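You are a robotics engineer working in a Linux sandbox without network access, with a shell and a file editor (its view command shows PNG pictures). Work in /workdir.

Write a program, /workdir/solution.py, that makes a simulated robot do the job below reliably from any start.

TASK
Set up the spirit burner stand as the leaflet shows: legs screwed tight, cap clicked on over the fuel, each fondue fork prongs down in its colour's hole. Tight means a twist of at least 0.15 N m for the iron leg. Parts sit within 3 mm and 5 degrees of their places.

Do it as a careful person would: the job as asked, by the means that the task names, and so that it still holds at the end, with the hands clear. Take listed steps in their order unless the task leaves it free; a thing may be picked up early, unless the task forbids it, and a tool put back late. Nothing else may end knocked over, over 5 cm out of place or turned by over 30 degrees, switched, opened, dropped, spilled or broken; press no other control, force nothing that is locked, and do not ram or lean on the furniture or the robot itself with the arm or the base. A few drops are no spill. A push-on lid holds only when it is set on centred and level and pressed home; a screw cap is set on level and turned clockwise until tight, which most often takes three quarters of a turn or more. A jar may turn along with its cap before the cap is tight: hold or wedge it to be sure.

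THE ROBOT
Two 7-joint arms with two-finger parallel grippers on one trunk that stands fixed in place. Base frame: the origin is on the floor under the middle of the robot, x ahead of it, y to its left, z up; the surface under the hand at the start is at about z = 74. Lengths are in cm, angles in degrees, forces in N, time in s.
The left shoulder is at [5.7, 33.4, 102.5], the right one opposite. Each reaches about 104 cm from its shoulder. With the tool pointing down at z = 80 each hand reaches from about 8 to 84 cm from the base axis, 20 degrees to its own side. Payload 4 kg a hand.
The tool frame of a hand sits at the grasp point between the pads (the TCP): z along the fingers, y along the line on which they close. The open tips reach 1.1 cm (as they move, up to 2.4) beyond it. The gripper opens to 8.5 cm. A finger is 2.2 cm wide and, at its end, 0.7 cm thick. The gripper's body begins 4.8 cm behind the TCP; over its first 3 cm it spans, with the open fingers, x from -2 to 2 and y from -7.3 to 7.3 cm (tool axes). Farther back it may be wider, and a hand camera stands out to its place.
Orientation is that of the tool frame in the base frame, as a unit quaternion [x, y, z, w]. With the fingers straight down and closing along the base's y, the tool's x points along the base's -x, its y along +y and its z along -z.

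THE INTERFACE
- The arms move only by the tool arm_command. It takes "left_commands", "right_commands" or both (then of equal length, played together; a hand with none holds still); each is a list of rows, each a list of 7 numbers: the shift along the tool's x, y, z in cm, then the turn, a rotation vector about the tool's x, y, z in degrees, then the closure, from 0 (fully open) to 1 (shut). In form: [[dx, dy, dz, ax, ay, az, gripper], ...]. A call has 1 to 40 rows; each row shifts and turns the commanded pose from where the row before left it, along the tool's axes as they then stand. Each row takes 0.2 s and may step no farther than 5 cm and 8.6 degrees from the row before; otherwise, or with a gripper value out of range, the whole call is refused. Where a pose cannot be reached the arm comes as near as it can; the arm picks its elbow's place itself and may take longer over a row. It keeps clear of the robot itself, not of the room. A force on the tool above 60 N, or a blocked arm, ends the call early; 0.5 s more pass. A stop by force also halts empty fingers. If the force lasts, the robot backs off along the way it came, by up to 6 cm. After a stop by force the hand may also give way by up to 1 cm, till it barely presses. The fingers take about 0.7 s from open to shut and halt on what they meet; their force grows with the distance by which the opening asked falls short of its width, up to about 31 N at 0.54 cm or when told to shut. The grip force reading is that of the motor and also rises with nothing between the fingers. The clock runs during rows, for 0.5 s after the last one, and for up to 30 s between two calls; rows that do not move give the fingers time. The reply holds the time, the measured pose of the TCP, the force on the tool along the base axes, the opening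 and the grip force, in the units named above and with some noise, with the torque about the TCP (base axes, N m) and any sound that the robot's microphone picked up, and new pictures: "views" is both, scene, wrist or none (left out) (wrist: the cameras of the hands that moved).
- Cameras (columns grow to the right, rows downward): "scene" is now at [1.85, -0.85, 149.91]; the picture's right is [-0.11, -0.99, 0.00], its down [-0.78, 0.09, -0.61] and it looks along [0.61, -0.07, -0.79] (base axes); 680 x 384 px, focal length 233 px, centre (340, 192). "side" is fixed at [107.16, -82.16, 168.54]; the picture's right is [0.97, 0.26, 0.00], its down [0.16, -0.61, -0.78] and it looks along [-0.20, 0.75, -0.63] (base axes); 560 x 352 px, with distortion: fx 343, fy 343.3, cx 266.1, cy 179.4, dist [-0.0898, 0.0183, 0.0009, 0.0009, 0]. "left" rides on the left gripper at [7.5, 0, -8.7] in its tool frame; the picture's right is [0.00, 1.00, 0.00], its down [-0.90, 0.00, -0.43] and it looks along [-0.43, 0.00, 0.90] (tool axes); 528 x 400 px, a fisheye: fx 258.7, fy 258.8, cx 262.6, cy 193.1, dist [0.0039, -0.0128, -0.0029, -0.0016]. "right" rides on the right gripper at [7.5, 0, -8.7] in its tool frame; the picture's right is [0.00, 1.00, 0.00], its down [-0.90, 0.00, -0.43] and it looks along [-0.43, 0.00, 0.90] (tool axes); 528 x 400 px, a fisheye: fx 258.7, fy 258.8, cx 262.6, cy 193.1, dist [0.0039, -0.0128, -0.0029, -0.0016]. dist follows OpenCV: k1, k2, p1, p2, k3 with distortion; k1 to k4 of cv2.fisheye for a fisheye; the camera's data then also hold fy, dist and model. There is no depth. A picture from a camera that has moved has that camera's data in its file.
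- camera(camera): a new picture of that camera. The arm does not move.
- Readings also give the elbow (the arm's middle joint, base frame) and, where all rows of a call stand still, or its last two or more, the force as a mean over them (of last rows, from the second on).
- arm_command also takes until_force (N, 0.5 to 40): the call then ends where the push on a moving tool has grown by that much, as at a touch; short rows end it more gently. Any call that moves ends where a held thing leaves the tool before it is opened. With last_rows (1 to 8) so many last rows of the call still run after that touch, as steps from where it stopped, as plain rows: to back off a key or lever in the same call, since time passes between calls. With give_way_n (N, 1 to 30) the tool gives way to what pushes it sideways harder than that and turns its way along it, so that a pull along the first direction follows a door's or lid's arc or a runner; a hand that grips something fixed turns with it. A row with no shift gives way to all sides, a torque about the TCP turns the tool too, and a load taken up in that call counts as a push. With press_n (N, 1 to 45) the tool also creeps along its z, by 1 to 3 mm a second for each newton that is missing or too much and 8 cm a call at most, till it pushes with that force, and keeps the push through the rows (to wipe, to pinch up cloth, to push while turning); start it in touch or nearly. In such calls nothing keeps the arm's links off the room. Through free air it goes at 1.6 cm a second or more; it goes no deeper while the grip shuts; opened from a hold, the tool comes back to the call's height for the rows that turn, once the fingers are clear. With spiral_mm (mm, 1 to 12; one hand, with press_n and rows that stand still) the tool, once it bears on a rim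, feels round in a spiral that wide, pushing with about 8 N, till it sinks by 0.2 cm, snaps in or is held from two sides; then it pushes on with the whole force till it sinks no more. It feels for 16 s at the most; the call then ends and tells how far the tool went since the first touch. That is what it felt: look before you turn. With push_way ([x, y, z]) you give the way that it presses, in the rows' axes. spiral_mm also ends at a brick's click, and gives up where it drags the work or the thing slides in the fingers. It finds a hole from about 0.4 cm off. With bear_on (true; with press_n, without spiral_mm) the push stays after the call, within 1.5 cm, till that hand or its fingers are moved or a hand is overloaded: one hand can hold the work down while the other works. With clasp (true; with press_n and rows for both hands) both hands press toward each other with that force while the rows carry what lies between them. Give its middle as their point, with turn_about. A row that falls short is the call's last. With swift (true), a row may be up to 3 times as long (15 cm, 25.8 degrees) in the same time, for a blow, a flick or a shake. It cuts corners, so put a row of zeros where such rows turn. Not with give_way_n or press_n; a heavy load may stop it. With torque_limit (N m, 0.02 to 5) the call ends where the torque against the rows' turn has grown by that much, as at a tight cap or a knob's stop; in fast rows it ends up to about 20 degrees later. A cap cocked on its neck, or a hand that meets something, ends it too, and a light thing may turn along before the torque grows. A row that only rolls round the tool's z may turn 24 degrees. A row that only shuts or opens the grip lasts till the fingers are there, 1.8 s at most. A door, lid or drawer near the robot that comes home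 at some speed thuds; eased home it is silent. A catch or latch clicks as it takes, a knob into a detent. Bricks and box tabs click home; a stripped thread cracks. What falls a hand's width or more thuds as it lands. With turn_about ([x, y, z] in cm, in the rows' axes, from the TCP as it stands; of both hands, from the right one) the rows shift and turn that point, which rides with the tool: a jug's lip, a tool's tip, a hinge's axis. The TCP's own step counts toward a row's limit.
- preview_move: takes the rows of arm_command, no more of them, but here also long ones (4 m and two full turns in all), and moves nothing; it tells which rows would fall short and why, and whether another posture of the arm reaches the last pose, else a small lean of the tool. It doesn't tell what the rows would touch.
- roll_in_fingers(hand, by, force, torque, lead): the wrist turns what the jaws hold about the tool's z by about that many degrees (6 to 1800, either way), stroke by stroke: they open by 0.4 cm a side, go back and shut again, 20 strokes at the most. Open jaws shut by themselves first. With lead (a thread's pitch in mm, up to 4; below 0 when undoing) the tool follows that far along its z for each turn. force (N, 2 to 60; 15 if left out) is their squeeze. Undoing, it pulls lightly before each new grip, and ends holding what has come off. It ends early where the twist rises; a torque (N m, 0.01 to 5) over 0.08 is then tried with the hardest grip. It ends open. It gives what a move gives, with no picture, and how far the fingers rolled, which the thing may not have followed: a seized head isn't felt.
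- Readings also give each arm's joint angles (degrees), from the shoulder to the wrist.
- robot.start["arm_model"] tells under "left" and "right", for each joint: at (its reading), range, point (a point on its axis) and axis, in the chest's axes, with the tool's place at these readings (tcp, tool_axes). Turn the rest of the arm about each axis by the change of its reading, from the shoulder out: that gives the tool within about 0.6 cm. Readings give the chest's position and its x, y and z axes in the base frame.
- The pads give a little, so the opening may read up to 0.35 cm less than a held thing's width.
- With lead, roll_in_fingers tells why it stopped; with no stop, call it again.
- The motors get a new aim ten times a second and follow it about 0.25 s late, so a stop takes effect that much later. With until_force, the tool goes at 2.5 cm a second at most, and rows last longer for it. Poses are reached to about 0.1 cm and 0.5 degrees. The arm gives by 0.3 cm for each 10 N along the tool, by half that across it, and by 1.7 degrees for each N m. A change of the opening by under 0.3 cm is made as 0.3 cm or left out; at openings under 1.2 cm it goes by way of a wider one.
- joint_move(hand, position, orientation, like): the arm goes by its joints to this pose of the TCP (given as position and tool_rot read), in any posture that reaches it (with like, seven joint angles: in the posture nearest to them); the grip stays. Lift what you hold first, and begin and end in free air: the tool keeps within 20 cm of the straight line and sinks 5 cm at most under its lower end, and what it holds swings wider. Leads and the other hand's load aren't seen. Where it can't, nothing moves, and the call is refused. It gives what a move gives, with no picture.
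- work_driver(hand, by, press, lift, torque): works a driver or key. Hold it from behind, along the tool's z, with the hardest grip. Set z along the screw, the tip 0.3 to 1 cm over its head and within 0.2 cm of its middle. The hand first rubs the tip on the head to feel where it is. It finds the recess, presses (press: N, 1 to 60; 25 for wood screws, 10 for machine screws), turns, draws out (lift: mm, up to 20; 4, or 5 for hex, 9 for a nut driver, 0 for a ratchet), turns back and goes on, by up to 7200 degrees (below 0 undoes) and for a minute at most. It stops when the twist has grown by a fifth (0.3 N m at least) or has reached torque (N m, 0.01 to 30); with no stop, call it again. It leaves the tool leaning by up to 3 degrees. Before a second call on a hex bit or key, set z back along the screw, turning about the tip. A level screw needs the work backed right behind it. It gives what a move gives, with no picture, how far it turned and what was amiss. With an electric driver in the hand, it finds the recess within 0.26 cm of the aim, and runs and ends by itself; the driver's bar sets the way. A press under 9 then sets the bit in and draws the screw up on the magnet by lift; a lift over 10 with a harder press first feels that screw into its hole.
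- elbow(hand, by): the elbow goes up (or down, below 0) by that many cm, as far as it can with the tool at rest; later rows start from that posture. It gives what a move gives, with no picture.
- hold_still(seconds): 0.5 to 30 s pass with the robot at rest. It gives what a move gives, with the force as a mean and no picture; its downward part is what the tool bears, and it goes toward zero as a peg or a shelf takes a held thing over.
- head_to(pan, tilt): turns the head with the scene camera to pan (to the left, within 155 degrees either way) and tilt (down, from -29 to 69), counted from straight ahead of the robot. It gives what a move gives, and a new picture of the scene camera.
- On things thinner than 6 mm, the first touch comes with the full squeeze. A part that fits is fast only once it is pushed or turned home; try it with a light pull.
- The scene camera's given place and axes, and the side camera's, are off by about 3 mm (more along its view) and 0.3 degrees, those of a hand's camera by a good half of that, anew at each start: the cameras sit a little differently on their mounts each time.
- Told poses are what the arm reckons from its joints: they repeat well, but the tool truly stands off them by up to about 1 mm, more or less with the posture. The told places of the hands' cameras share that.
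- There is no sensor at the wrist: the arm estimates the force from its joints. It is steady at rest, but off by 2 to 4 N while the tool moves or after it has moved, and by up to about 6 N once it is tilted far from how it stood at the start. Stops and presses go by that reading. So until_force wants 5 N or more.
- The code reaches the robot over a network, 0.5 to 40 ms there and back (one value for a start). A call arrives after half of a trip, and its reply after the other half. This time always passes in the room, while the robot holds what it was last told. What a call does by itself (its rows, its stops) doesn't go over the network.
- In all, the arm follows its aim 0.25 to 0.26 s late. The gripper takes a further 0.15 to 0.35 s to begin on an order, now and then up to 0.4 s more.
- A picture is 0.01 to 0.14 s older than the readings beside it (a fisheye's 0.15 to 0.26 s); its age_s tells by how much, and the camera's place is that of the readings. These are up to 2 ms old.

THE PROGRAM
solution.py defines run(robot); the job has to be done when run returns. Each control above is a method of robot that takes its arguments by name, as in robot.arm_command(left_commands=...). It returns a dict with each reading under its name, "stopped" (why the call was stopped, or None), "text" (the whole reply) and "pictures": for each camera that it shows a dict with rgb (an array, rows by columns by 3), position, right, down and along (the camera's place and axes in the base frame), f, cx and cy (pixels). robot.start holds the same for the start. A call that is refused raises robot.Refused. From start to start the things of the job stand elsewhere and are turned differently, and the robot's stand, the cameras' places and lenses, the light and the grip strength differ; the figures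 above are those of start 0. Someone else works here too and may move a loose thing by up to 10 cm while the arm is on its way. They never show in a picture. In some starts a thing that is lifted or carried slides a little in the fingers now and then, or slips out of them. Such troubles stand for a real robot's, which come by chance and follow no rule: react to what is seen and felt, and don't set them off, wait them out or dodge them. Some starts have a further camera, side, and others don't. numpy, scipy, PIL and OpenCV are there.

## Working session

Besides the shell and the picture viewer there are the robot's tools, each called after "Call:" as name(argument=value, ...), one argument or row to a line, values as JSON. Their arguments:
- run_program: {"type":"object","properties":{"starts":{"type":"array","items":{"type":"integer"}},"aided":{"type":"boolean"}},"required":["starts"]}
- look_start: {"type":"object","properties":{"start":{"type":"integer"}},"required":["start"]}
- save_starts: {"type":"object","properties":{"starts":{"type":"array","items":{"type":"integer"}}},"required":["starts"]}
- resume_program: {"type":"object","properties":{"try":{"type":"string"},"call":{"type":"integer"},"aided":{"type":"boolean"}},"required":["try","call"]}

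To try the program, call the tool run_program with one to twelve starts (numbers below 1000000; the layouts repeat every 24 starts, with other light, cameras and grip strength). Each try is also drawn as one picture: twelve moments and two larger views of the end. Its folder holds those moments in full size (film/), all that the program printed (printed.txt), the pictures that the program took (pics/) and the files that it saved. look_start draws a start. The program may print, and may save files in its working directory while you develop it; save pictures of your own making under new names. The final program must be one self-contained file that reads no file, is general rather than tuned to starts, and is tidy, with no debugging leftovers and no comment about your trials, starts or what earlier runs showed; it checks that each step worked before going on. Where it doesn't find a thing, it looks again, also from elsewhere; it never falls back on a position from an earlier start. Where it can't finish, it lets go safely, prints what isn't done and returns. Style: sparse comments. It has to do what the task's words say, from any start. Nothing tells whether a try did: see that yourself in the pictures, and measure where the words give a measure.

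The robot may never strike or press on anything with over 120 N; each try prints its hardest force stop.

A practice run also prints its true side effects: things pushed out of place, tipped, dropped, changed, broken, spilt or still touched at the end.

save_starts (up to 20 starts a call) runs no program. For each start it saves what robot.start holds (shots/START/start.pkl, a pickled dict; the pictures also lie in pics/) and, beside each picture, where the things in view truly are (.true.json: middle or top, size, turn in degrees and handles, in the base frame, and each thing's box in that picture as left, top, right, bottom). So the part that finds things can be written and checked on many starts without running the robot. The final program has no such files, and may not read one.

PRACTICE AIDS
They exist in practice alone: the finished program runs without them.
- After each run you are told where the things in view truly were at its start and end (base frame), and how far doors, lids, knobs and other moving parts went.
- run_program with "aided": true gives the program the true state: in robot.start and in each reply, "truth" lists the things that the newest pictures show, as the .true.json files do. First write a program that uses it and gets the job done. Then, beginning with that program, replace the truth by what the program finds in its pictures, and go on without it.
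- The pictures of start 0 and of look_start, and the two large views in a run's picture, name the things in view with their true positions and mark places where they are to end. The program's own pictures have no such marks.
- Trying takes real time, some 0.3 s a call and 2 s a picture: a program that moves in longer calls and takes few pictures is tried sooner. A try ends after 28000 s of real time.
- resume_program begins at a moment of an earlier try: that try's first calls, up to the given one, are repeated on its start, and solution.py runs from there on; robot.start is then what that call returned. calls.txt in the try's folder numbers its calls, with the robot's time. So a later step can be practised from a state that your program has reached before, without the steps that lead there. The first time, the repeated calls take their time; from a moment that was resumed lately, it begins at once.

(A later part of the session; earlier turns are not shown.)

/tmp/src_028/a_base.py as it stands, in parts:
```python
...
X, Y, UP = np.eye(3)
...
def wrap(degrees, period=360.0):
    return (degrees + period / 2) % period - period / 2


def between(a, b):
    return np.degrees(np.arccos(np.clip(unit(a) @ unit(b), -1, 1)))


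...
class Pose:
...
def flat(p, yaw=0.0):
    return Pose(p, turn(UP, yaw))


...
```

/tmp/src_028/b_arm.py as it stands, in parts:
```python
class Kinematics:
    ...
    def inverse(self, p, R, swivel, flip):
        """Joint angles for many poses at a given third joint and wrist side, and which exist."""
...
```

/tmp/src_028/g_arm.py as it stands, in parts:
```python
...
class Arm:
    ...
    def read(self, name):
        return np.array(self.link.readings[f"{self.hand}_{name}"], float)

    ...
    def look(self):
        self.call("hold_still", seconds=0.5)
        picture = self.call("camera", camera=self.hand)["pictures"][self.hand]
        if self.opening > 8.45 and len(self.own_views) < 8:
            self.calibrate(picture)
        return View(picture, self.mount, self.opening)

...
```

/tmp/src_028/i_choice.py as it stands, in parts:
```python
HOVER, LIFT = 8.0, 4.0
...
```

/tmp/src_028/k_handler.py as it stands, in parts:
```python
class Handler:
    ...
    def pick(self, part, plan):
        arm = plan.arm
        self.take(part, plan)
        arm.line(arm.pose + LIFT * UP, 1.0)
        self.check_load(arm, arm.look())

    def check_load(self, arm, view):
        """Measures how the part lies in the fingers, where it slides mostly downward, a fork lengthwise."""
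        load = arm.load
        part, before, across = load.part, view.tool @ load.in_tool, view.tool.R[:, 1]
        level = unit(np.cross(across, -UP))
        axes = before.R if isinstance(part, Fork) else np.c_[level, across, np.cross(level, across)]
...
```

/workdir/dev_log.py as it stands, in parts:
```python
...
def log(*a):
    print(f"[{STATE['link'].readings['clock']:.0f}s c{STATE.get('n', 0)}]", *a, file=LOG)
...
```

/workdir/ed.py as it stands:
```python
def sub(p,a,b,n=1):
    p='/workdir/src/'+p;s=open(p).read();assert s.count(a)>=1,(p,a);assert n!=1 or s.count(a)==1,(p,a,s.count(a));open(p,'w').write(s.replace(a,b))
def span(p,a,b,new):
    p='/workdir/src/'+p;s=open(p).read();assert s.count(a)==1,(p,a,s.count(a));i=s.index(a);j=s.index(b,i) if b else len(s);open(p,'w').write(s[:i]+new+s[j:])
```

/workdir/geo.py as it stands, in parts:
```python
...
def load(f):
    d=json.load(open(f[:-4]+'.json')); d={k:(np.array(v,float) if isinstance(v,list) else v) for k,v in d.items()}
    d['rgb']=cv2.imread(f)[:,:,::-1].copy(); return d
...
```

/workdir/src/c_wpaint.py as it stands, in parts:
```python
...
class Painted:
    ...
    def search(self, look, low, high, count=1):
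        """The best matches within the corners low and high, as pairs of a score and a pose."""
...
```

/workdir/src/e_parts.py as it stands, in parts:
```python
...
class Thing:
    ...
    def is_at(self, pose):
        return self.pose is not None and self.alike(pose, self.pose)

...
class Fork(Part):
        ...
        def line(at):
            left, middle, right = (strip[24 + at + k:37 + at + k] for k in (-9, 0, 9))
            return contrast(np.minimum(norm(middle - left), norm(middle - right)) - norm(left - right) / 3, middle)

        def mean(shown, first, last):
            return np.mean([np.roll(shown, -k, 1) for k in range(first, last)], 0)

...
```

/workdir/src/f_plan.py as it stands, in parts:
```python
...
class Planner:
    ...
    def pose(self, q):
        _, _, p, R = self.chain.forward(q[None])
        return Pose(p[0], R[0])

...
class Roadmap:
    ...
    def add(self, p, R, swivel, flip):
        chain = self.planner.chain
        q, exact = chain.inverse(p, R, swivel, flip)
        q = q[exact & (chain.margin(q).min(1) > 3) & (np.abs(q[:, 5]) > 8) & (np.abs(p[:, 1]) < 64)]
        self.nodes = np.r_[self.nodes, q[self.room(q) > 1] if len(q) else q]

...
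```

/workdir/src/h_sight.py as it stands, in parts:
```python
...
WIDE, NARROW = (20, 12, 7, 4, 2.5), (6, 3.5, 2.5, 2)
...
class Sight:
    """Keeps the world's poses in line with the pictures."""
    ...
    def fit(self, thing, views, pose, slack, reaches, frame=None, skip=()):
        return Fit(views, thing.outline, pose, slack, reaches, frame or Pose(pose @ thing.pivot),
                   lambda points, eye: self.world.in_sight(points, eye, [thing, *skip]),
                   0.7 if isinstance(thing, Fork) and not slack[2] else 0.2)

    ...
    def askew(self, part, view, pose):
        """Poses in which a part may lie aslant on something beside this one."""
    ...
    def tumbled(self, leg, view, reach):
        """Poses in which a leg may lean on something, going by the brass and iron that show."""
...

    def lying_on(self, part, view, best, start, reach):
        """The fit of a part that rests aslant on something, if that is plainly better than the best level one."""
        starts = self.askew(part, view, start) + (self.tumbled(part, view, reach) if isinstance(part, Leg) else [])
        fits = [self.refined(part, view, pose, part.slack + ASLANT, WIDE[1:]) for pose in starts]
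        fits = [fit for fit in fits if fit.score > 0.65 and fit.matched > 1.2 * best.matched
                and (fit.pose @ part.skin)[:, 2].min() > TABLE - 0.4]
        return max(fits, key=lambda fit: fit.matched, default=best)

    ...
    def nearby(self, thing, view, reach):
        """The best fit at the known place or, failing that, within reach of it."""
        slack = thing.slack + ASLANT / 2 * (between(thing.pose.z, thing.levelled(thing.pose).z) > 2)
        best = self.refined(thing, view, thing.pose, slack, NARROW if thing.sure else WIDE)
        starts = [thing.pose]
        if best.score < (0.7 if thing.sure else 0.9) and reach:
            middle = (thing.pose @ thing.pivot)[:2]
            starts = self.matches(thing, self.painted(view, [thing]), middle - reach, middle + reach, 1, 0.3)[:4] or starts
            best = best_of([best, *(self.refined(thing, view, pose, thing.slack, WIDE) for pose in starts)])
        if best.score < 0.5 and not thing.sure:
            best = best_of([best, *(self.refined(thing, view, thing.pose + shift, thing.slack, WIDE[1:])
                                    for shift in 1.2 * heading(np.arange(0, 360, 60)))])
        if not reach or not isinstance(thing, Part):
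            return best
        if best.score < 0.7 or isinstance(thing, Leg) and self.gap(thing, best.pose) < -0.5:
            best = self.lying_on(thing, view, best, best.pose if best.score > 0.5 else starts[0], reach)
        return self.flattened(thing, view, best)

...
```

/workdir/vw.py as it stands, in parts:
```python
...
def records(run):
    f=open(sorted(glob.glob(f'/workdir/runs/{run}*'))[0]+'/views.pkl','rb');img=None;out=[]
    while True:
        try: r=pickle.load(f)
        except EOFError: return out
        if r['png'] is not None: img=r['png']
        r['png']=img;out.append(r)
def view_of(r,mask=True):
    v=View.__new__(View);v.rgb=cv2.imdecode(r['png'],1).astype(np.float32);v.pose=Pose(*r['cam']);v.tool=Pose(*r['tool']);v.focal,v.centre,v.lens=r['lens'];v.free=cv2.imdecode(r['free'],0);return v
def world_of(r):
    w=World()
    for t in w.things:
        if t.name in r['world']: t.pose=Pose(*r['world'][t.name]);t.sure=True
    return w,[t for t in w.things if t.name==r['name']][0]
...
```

View /workdir/v/a.png

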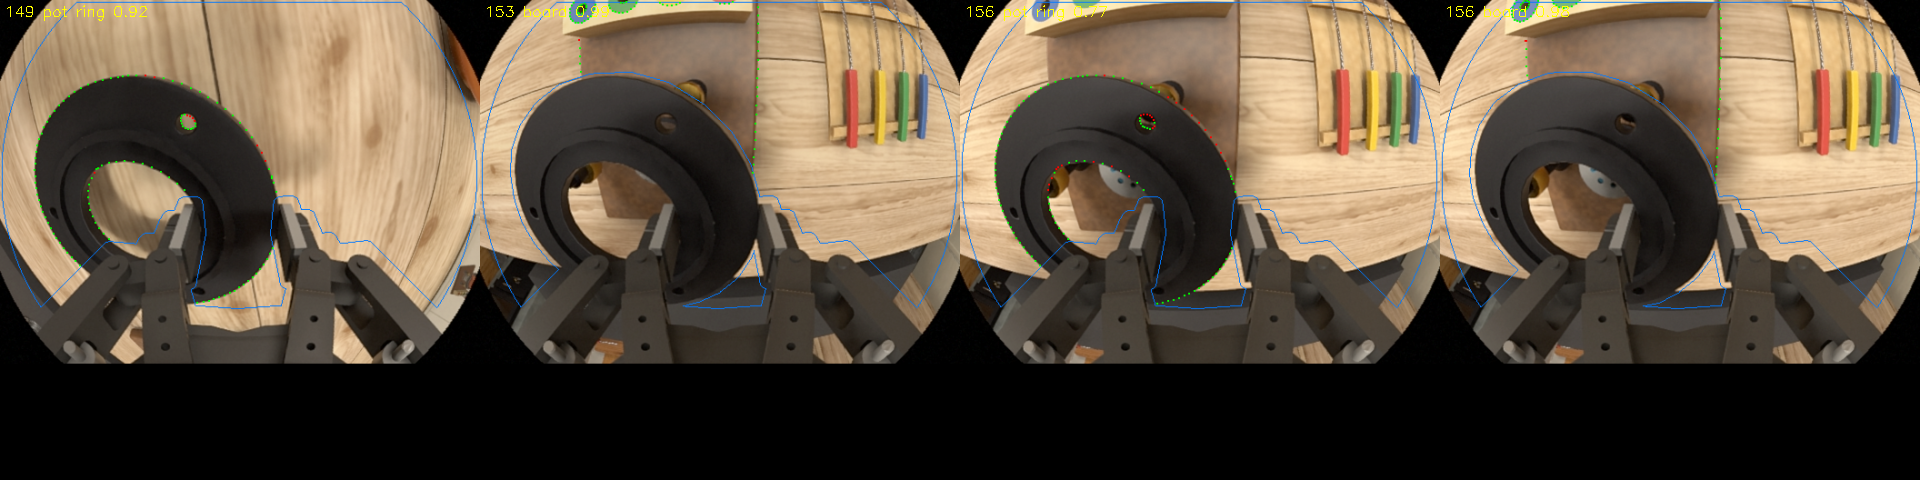

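```bash
cd /workdir && cat > t49.py <<'E'
import glob,re,sys,collections
out=collections.defaultdict(list)
for f in sorted(glob.glob(f'runs/{sys.argv[1]}*/log.txt')):
    cur=None
    for l in open(f):
        m=re.search(r'\] grasp (.*?) (left|right) .* to \[(.*)\]',l)
        if m: cur=[m[1],float(m[3].split()[2]),[]]
        m=re.search(r'LOWERED (.*?) (-?[\d.]+) off',l)
        if m and cur: cur[2].append(float(m[2]))
        m=re.search(r'spiral.*touch: \[(.*?)\]',l)
        if m and cur: cur[2].append('s'+m[1].split(',')[2].strip())
        m=re.search(r'DONE (.*?) \[',l)
        if m and cur and cur[0]==m[1]: out[m[1].split()[-1] if 'leg' not in m[1] else 'leg'].append(cur[2]);cur=None
for k,v in out.items():
    print(k,len(v),'with spiral/retry:',sum(len(x)>1 for x in v),'retry:',sum(sum(isinstance(y,float) for y in x)>1 for x in v))
    if k in sys.argv[2:]: print('   ',[x for x in v if len(x)>1])
E
python t49.py '02[5-8]' ring leg fork
```

```text
cup 36 with spiral/retry: 4 retry: 0
tin 36 with spiral/retry: 0 retry: 0
cap 36 with spiral/retry: 15 retry: 3
leg 102 with spiral/retry: 23 retry: 1
    [[0.94, 's-0.46'], [0.83, 's-0.4'], [0.79, 's-0.02'], [1.22, 's-0.33', 0.59], [0.95, 's-0.69'], [0.83, 's-0.41'], [0.95, 's-0.44'], [0.88, 's-0.47'], [0.98, 's-0.48'], [0.94, 's-0.44'], [0.98, 's-0.41'], [1.02, 's-0.5'], [0.82, 's-0.43'], [0.92, 's-0.41'], [0.84, 's-0.38'], [0.88, 's-0.49'], [0.9, 's-0.43'], [1.0, 's-0.4'], [0.8, 's-0.42'], [1.03, 's-0.47'], [0.88, 's-0.43'], [0.96, 's-0.45'], [0.98, 's-0.43']]
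ring 33 with spiral/retry: 13 retry: 0
    [[0.72, 's-0.7'], [0.77, 's-0.05'], [0.89, 's-0.82'], [0.9, 's-0.84'], [0.81, 's-0.74'], [0.92, 's-0.82'], [0.71, 's0.0'], [0.93, 's-0.77'], [0.9, 's-0.77'], [0.95, 's-0.88'], [0.82, 's-0.83'], [0.67, 's0.01'], [0.96, 's-0.86']]
caquelon 33 with spiral/retry: 1 retry: 1
fork 124 with spiral/retry: 14 retry: 14
    [[5.05, 0.05], [4.97, 4.99, 0.02], [4.95, 0.04], [4.99, -0.0], [4.84, 4.84, -0.17], [4.89, -0.08], [4.96, -0.1], [4.99, -0.01], [4.82, -0.19], [4.96, -0.05], [4.99, -0.05], [4.99, -0.04], [4.95, -0.08], [5.05, 0.05]]
```

```bash
cd /workdir && cat > t50.py <<'E'
from vw import *
E=[]
for d in sorted(glob.glob(f'runs/02[5-9]_*')):
    R=records(d[5:]);row=[]
    log=open(d+'/log.txt').read()
    import re
    low=re.findall(r'LOWERED pot ring (-?[\d.]+)',log)
    seen=set()
    for r in R:
        if r['name']!='pot ring' or not r['truth'] or r['n'] in seen: continue
        tr=[x for x in r['truth'] if x['name']=='pot ring']
        if not tr: continue
        seen.add(r['n']);P=Pose(*r['pose']);w,t=world_of(r);v=view_of(r);s=Sight(w)
        e=wrap(P.yaw-tr[0]['yaw'],120)
        if r['kind']=='fit':
            f=s.fit(t,[v],P,[.03,.03,0,0,0,3],NARROW)
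            row.append(f"H{e:+.1f}>{wrap(f.pose.yaw-tr[0]['yaw'],120):+.1f}({f.spread[5]:.1f})")
        elif P.p[2]<80: row.append(f"{e:+.1f}")
    print(d[5:],low[:3],' '.join(row[:9]))
E
python t50.py
```

```text
025_start0 ['0.05'] +0.3 +0.5 +0.4 +0.3 H-0.7>-0.5(0.3) H-0.5>-0.4(0.3) H+0.1>+0.2(0.3) H+0.3>+2.2(0.6) H+0.2>+0.9(0.7)
025_start1 ['0.03'] -0.3 +0.0 -0.1 +0.0 H-0.2>-0.1(0.3) H+0.3>+0.3(0.2) H+0.3>+0.3(0.3) H-0.4>-1.5(0.5) H-0.4>+2.1(0.8)
025_start10 ['0.03'] -0.8 +0.4 +0.1 +0.0 H-0.0>-0.1(0.2) H-0.2>-0.1(0.3) H+0.2>+0.2(0.3) H-0.0>+0.0(3.0) H+0.0>+0.0(3.0)
025_start11 ['0.04'] -0.6 -0.2 -0.4 -0.5 H+0.6>+0.7(0.2) -0.4 -0.1 +0.1 +0.1
025_start13 ['0.06'] +0.1 +0.4 +0.4 +0.1 H+0.0>+0.2(0.3) H-0.1>+0.4(0.3) H-0.1>+0.5(0.3) H-0.1>+2.9(0.6) H-0.1>+1.8(0.8)
025_start14 ['0.72'] -0.4 +0.0 -0.1 -0.3 H-0.5>-0.1(0.3) H+0.1>+0.9(0.3) H+0.2>+0.4(0.3) H+0.2>+1.9(0.7) H+0.1>+1.7(1.0)
025_start4 ['0.15'] +0.5 -0.3 -0.2 -0.1 H-0.5>-0.5(0.2) H-0.3>-0.3(0.3) H+0.2>+0.2(0.2) H-0.2>+2.4(0.5) H-0.1>-0.1(3.0)
025_start9 ['0.77'] -0.5 -0.3 -0.3 -0.4 H+0.3>-0.0(0.2) H+1.6>+2.2(0.4) H+0.4>+0.3(0.2) H+0.1>+1.9(0.9) H+0.0>+0.7(0.5)
026_start1 ['0.04'] -0.1 -0.0 +0.0 -0.1 H+0.1>+0.3(0.3) H-0.4>-0.3(0.3) H-0.4>-0.2(0.3) H-0.3>+1.8(0.6) H-0.3>+1.6(0.8)
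026_start16 ['0.89'] +0.4 +1.3 +0.5 +2.4 H+2.6>+0.5(0.3) H+2.2>-0.3(0.3) H+2.2>+0.1(0.4) H-0.0>+2.2(0.6) H-0.0>+0.3(0.7)
026_start17 [] -0.0
026_start18 ['0.06'] +0.4 +0.2 +0.3 +1.0 H+0.2>-0.1(0.3) H+1.2>+1.1(0.3) H+0.3>+0.3(0.3) H-0.8>+1.0(0.6) H-0.8>+1.3(0.8)
026_start19 ['0.04'] -0.8 -0.6 -0.7 -0.8 H+0.3>+0.0(0.2) H+0.2>-0.0(0.4) H-0.4>-0.5(0.3) H+0.6>-2.3(0.6) H+0.6>-2.5(0.5)
026_start20 ['0.04'] -0.2 -0.4 -0.3 -0.2 H-0.1>-0.1(0.3) H+0.2>-1.2(0.4) H+0.5>+0.4(0.2) H-0.1>+2.4(0.5) H-0.1>+1.5(0.6)
026_start21 ['0.10'] +0.3 +0.5 +0.6 +0.4 H+0.4>+0.3(0.2) H+0.4>+0.3(0.3) H+0.4>+0.4(0.3) H-0.3>-0.3(3.0) H-0.3>-0.3(3.0)
026_start22 ['0.04'] -0.2 -0.2 -0.2 +0.1 H-0.2>-0.3(0.2) H+0.3>+0.0(0.3) H-0.2>-0.2(0.3) H+0.3>-2.0(0.5) H+0.3>-0.3(1.1)
026_start23 ['0.90'] -0.1 +0.1 +1.3 +1.6 H+1.9>-0.0(0.3) H+2.2>+0.9(0.5) H+2.2>+1.7(0.3) H+0.3>+2.2(0.6) H+0.3>+1.9(0.5)
026_start9 ['0.81'] -0.5 -0.3 -0.3 -0.4 H+0.6>+0.5(0.2) H+0.2>+0.1(0.3) H+0.2>+0.2(0.3) H+0.4>+0.6(0.6) H+0.3>+1.1(0.8)
027_start12 ['0.04'] +0.3 -0.1 -0.4 +1.1 H-0.3>-0.4(0.3) H+0.7>+0.7(0.3) H+0.6>+0.5(0.3) H-0.1>+2.7(0.6) H-0.1>+2.8(0.5)
027_start16 ['0.92'] +0.5 +0.9 +1.1 +2.1 H+1.8>+0.2(0.3) H+2.0>+0.4(0.3) H+2.4>+1.0(0.3) H-0.3>+2.0(0.6) H-0.4>-0.8(0.6)
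027_start17 ['0.71'] +0.0 -0.0 -0.2 +0.2 H+0.3>+0.4(0.2) H+0.0>-0.0(0.3) H+0.5>+0.5(0.3) H+0.3>-1.3(0.7) H+0.3>+1.2(0.6)
027_start2 ['0.04'] -0.3 -0.1 +0.0 -0.4 H+0.7>+0.5(0.3) H+0.3>+0.2(0.3) H+0.4>+0.4(0.3) H+0.1>+2.3(0.6) H-0.3>+0.4(0.7)
027_start20 ['0.01'] -0.2 -0.3 -0.2 -0.2 H-0.0>-0.0(0.2) H-0.2>-0.2(0.3) H-0.2>-0.2(0.2) H-0.4>-0.4(3.0) H-0.4>-0.4(3.0)
027_start23 [] -0.1
027_start5 ['0.93'] -0.1 -1.9 -1.6 -0.8 H-1.3>-0.1(0.2) H-1.0>-0.6(0.4) H-1.6>-0.4(0.3) H+0.4>+2.6(0.7) H+0.3>-0.3(2.0)
027_start6 ['0.90'] -0.3 -0.5 -0.5 -0.2 H-0.2>-0.5(0.2) H-0.2>-0.6(0.2) H+0.2>-0.1(0.3) H+0.6>+0.7(0.5) H+0.6>+1.0(0.5)
027_start7 ['0.95'] -0.3 -0.3 -0.2 +0.3 H+0.5>-0.4(0.3) H+0.8>+0.4(0.3) H+0.8>-0.1(0.3) H+0.1>-1.9(1.0) H+0.1>-2.3(0.5)
027_start9 ['0.82'] -0.6 -0.3 -0.4 -0.5 H+0.7>+0.7(0.2) H+0.3>+0.2(0.3) H+0.0>-0.0(0.3) H+0.4>+1.2(0.7) H+0.4>+0.5(0.6)
028_start15 ['0.02'] -0.5 -0.3 -0.4 -0.5 H-0.5>-0.6(0.3) H+0.4>+0.4(0.3) H+0.0>-0.0(0.3) H+0.5>+1.7(0.8) H+0.6>-0.3(0.6)
028_start17 ['0.03'] -0.0 -0.1 +0.1 -0.2 H+0.9>+0.7(0.2) H+1.0>+0.8(0.3) H+0.9>+0.7(0.3) H-0.0>-2.6(0.5) H+0.0>-2.9(0.4)
028_start19 ['0.03'] -0.9 -0.6 -0.6 -0.9 H+0.3>+0.2(0.3) H-0.2>-0.3(0.3) H+0.2>-0.2(0.3) H+0.0>-3.2(0.5) H+0.0>+0.3(0.6)
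028_start20 ['0.03'] -0.4 -0.5 -0.3 -0.2 H-0.0>-0.0(0.2) H-0.4>-0.3(0.3) H-0.4>-0.4(0.3) H+0.3>+2.5(0.6) H+0.3>-0.2(0.8)
028_start21 ['0.67'] +0.5 +0.6 +0.6 +0.4 H+0.6>+0.4(0.2) H-0.1>+0.1(0.3) H+0.3>-0.0(0.3) H+0.3>+0.3(3.0) H+0.3>+0.3(3.0)
028_start23 ['0.96'] -0.2 -0.0 +1.3 +2.0 H+2.0>+0.1(0.3) H+1.4>-0.1(0.5) H+1.8>+1.5(0.4) H-0.3>+0.4(0.6) H-0.2>+0.8(0.6)
028_start3 ['0.07'] +0.4 +0.4 +0.5 +0.6 H+0.6>+0.4(0.2) H+0.8>+0.8(0.3) H+0.8>+0.7(0.3) H-0.1>+1.6(0.8) H-0.1>+1.7(1.1)
028_start8 [] +0.5
029_start8 ['0.97', '0.94'] +1.3 +2.0 +0.5 +2.8 +2.5 +3.9 H+2.8>+0.1(0.3) H+3.0>+0.6(0.3) H+2.6>+2.7(0.4)
```

```bash
cd /workdir && cat > t50.py <<'E'
from vw import *
A=[]
for d in sorted(glob.glob(f'runs/02[5-9]_*')):
    R=records(d[5:]);seen=set();k=0
    for r in R:
        if r['name']!='pot ring' or not r['truth'] or r['n'] in seen: continue
        if r['kind']!='fit': k=0;continue
        tr=[x for x in r['truth'] if x['name']=='pot ring']
        if not tr: continue
        seen.add(r['n']);P=Pose(*r['pose']);w,t=world_of(r);v=view_of(r);s=Sight(w)
        if 'caquelon' in r['world'] and r['world']['caquelon'][0][2]>80: continue
        f=s.fit(t,[v],P,[.03,.03,0,0,0,3],NARROW)
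        A.append((k,wrap(P.yaw-tr[0]['yaw'],120),wrap(f.pose.yaw-tr[0]['yaw'],120),r['score'],f.score,f.spread[5]));k+=1
A=np.array(A)
for k in (0,1,2):
    a=A[A[:,0]==k];print(k,len(a),'rms before/after',np.sqrt((a[:,1:3]**2).mean(0)),'max',np.abs(a[:,1:3]).max(0))
print(A[(np.abs(A[:,1:3]).max(1)>1.1)&(A[:,0]<3)].round(2))
E
python t50.py
```

```text
0 36 rms before/after [0.972 0.375] max [2.757 0.747]
1 35 rms before/after [1.048 0.629] max [3.008 2.177]
2 35 rms before/after [0.985 0.7  ] max [2.56  2.667]
[[ 1.    1.64  2.18  0.44  0.42  0.42]
 [ 0.    2.59  0.52  0.83  0.89  0.3 ]
 [ 1.    2.17 -0.3   0.7   0.73  0.34]
 [ 2.    2.17  0.13  0.75  0.75  0.37]
 [ 1.    1.24  1.07  0.51  0.52  0.31]
 [ 1.    0.24 -1.23  0.42  0.4   0.43]
 [ 0.    1.91 -0.05  0.81  0.84  0.3 ]
 [ 1.    2.24  0.85  0.7   0.74  0.5 ]
 [ 2.    2.16  1.67  0.76  0.76  0.28]
 [ 0.    1.77  0.19  0.81  0.89  0.29]
 [ 1.    1.96  0.44  0.77  0.78  0.28]
 [ 2.    2.4   0.98  0.75  0.74  0.33]
 [ 0.   -1.29 -0.1   0.83  0.88  0.23]
 [ 2.   -1.55 -0.43  0.74  0.82  0.3 ]
 [ 0.    1.95  0.1   0.79  0.85  0.28]
 [ 1.    1.37 -0.11  0.75  0.76  0.47]
 [ 2.    1.77  1.53  0.73  0.73  0.37]
 [ 0.    2.76  0.11  0.85  0.91  0.27]
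 [ 1.    3.01  0.61  0.76  0.85  0.3 ]
 [ 2.    2.56  2.67  0.77  0.77  0.41]
 [ 0.   -1.39 -0.63  0.6   0.65  0.4 ]
 [ 1.   -2.03 -0.39  0.72  0.75  0.36]
 [ 2.   -1.52  0.51  0.65  0.67  0.27]]
```

```bash
cd /workdir && cat > /tmp/e.py <<'E'
from ed import *
sub('h_sight.py','''    def lying_on(self, part, view, best, start, reach):
        """The fit of a part that rests aslant on something, if that is plainly better than the best level one."""
        starts = self.askew(part, view, start) + (self.tumbled(part, view, reach) if isinstance(part, Leg) else [])
''','''    def lying_on(self, part, view, best, guess, reach):
        """The fit of a part that rests aslant on something, if that is plainly better than the best level one."""
        places = [best.pose] if best.score > 0.5 else [guess] if part.is_at(guess) else [guess, part.pose]
        starts = [start for place in places for start in self.askew(part, view, place)]
        starts += self.tumbled(part, view, reach) if isinstance(part, Leg) else []
''')
sub('h_sight.py','best, best.pose if best.score > 0.5 else starts[0], reach)','best, starts[0], reach)')
sub('k_handler.py','''        arm.line(arm.pose + LIFT * UP, 1.0)
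        self.check_load(arm, arm.look())
''','''        arm.line(arm.pose + LIFT * UP, 1.0)
        view = arm.look()
        self.check_load(arm, view)
        if isinstance(part, Ring):
            # Its holes show best now, with the lit table behind them.
            turned = self.sight.fit(part, [view], part.pose, [0.03, 0.03, 0, 0, 0, 3], NARROW)
            arm.load.in_tool = arm.pose.inverse() @ turned.pose
''')
E
PYTHONPATH=. python /tmp/e.py; cat > t51.py <<'E'
from vw import *
for r in records('029_start8'):
    if r['name']=='pot ring' and r['n'] in (167,171,174,178,191,194,197,200,402):
        w,t=world_of(r);v=view_of(r);t.pose=w.board.pose@flat(10.5*UP);t.sure=False
        f=Sight(w).nearby(t,v,13);print(r['n'],round(f.score,2),f.pose.p,between(f.pose.z,UP).round(1))
E
python t51.py
```

```text
167 0.82 [45.582  4.702 85.079] 4.9
171 0.83 [45.624  4.615 85.085] 5.6
174 0.91 [45.6    4.516 85.092] 5.1
178 0.88 [45.689  4.607 85.122] 4.6
191 0.85 [45.638  4.549 85.09 ] 5.7
194 0.8 [45.619  4.627 85.127] 5.0
197 0.84 [45.627  4.546 85.065] 5.3
200 0.83 [45.633  4.609 85.118] 4.7
402 0.81 [45.636  4.611 85.084] 5.8
```

```bash
cd /workdir; cat mk.sh; wc -l src/*; ls; ls runs 2>/dev/null | tail -5
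```

```text
#!/bin/bash
# mk.sh [steps] [run call done]: with run, the world is rebuilt as logged before that call
cd /workdir; cat src/[a-y]_*.py > solution.py; echo -e "\n\nSTEPS = ${1:-12}" >> solution.py
if [ -n "$2" ]; then python - $2 $3 $4 >> solution.py <<'PY'
from vw import *
r=[r for r in records(sys.argv[1]) if r['n']<=int(sys.argv[2])][-1]
m=json.loads(json.dumps(start(0)['arm_model'],default=lambda a:np.asarray(a).tolist()))
print('RESUME =',dict(world={k:(v[0].tolist(),v[1].tolist()) for k,v in r['world'].items()},done=int(sys.argv[3]),model=m))
PY
else echo "RESUME = None" >> solution.py; fi
cat dev_log.py >> solution.py; python -c "import ast;ast.parse(open('solution.py').read())"
   111 src/a_base.py
    65 src/b_arm.py
   211 src/c_view.py
   108 src/c_wpaint.py
   108 src/d_solid.py
   440 src/e_parts.py
   225 src/f_plan.py
   157 src/g_arm.py
   189 src/h_sight.py
   217 src/i_choice.py
    73 src/j_finder.py
   137 src/k_handler.py
   274 src/l_job.py
     4 src/z_run.py
  2319 total
base.py
cal0.py
dev_data.py
dev_log.py
dry.py
ed.py
exp1.py
exp_common.py
geo.py
gripS.pkl
lib.py
looks.pkl
lp.py
mk.sh
mont.py
pics
reg.py
routes.pkl
runs
sb.py
sb2.py
shots
solution.py
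src
start0
t1.py
t10.py
t11.py
t12.py
t13.py
t14.py
t15.py
t16.py
t17.py
t18.py
t19.py
t2.py
t20.py
t21.py
t22.py
t23.py
t24.py
t25.py
t26.py
t27.py
t28.py
t29.py
t3.py
t30.py
t31.py
t32.py
t33.py
t34.py
t35.py
t36.py
t37.py
t38.py
t39.py
t4.py
t40.py
t41.py
t42.py
t43.py
t44.py
t45.py
t46.py
t47.py
t48.py
t49.py
t5.py
t50.py
t51.py
t6.py
t7.py
t8.py
t9.py
tr.py
tune.py
v
vw.py
028_start21
028_start23
028_start3
028_start8
029_start8
```

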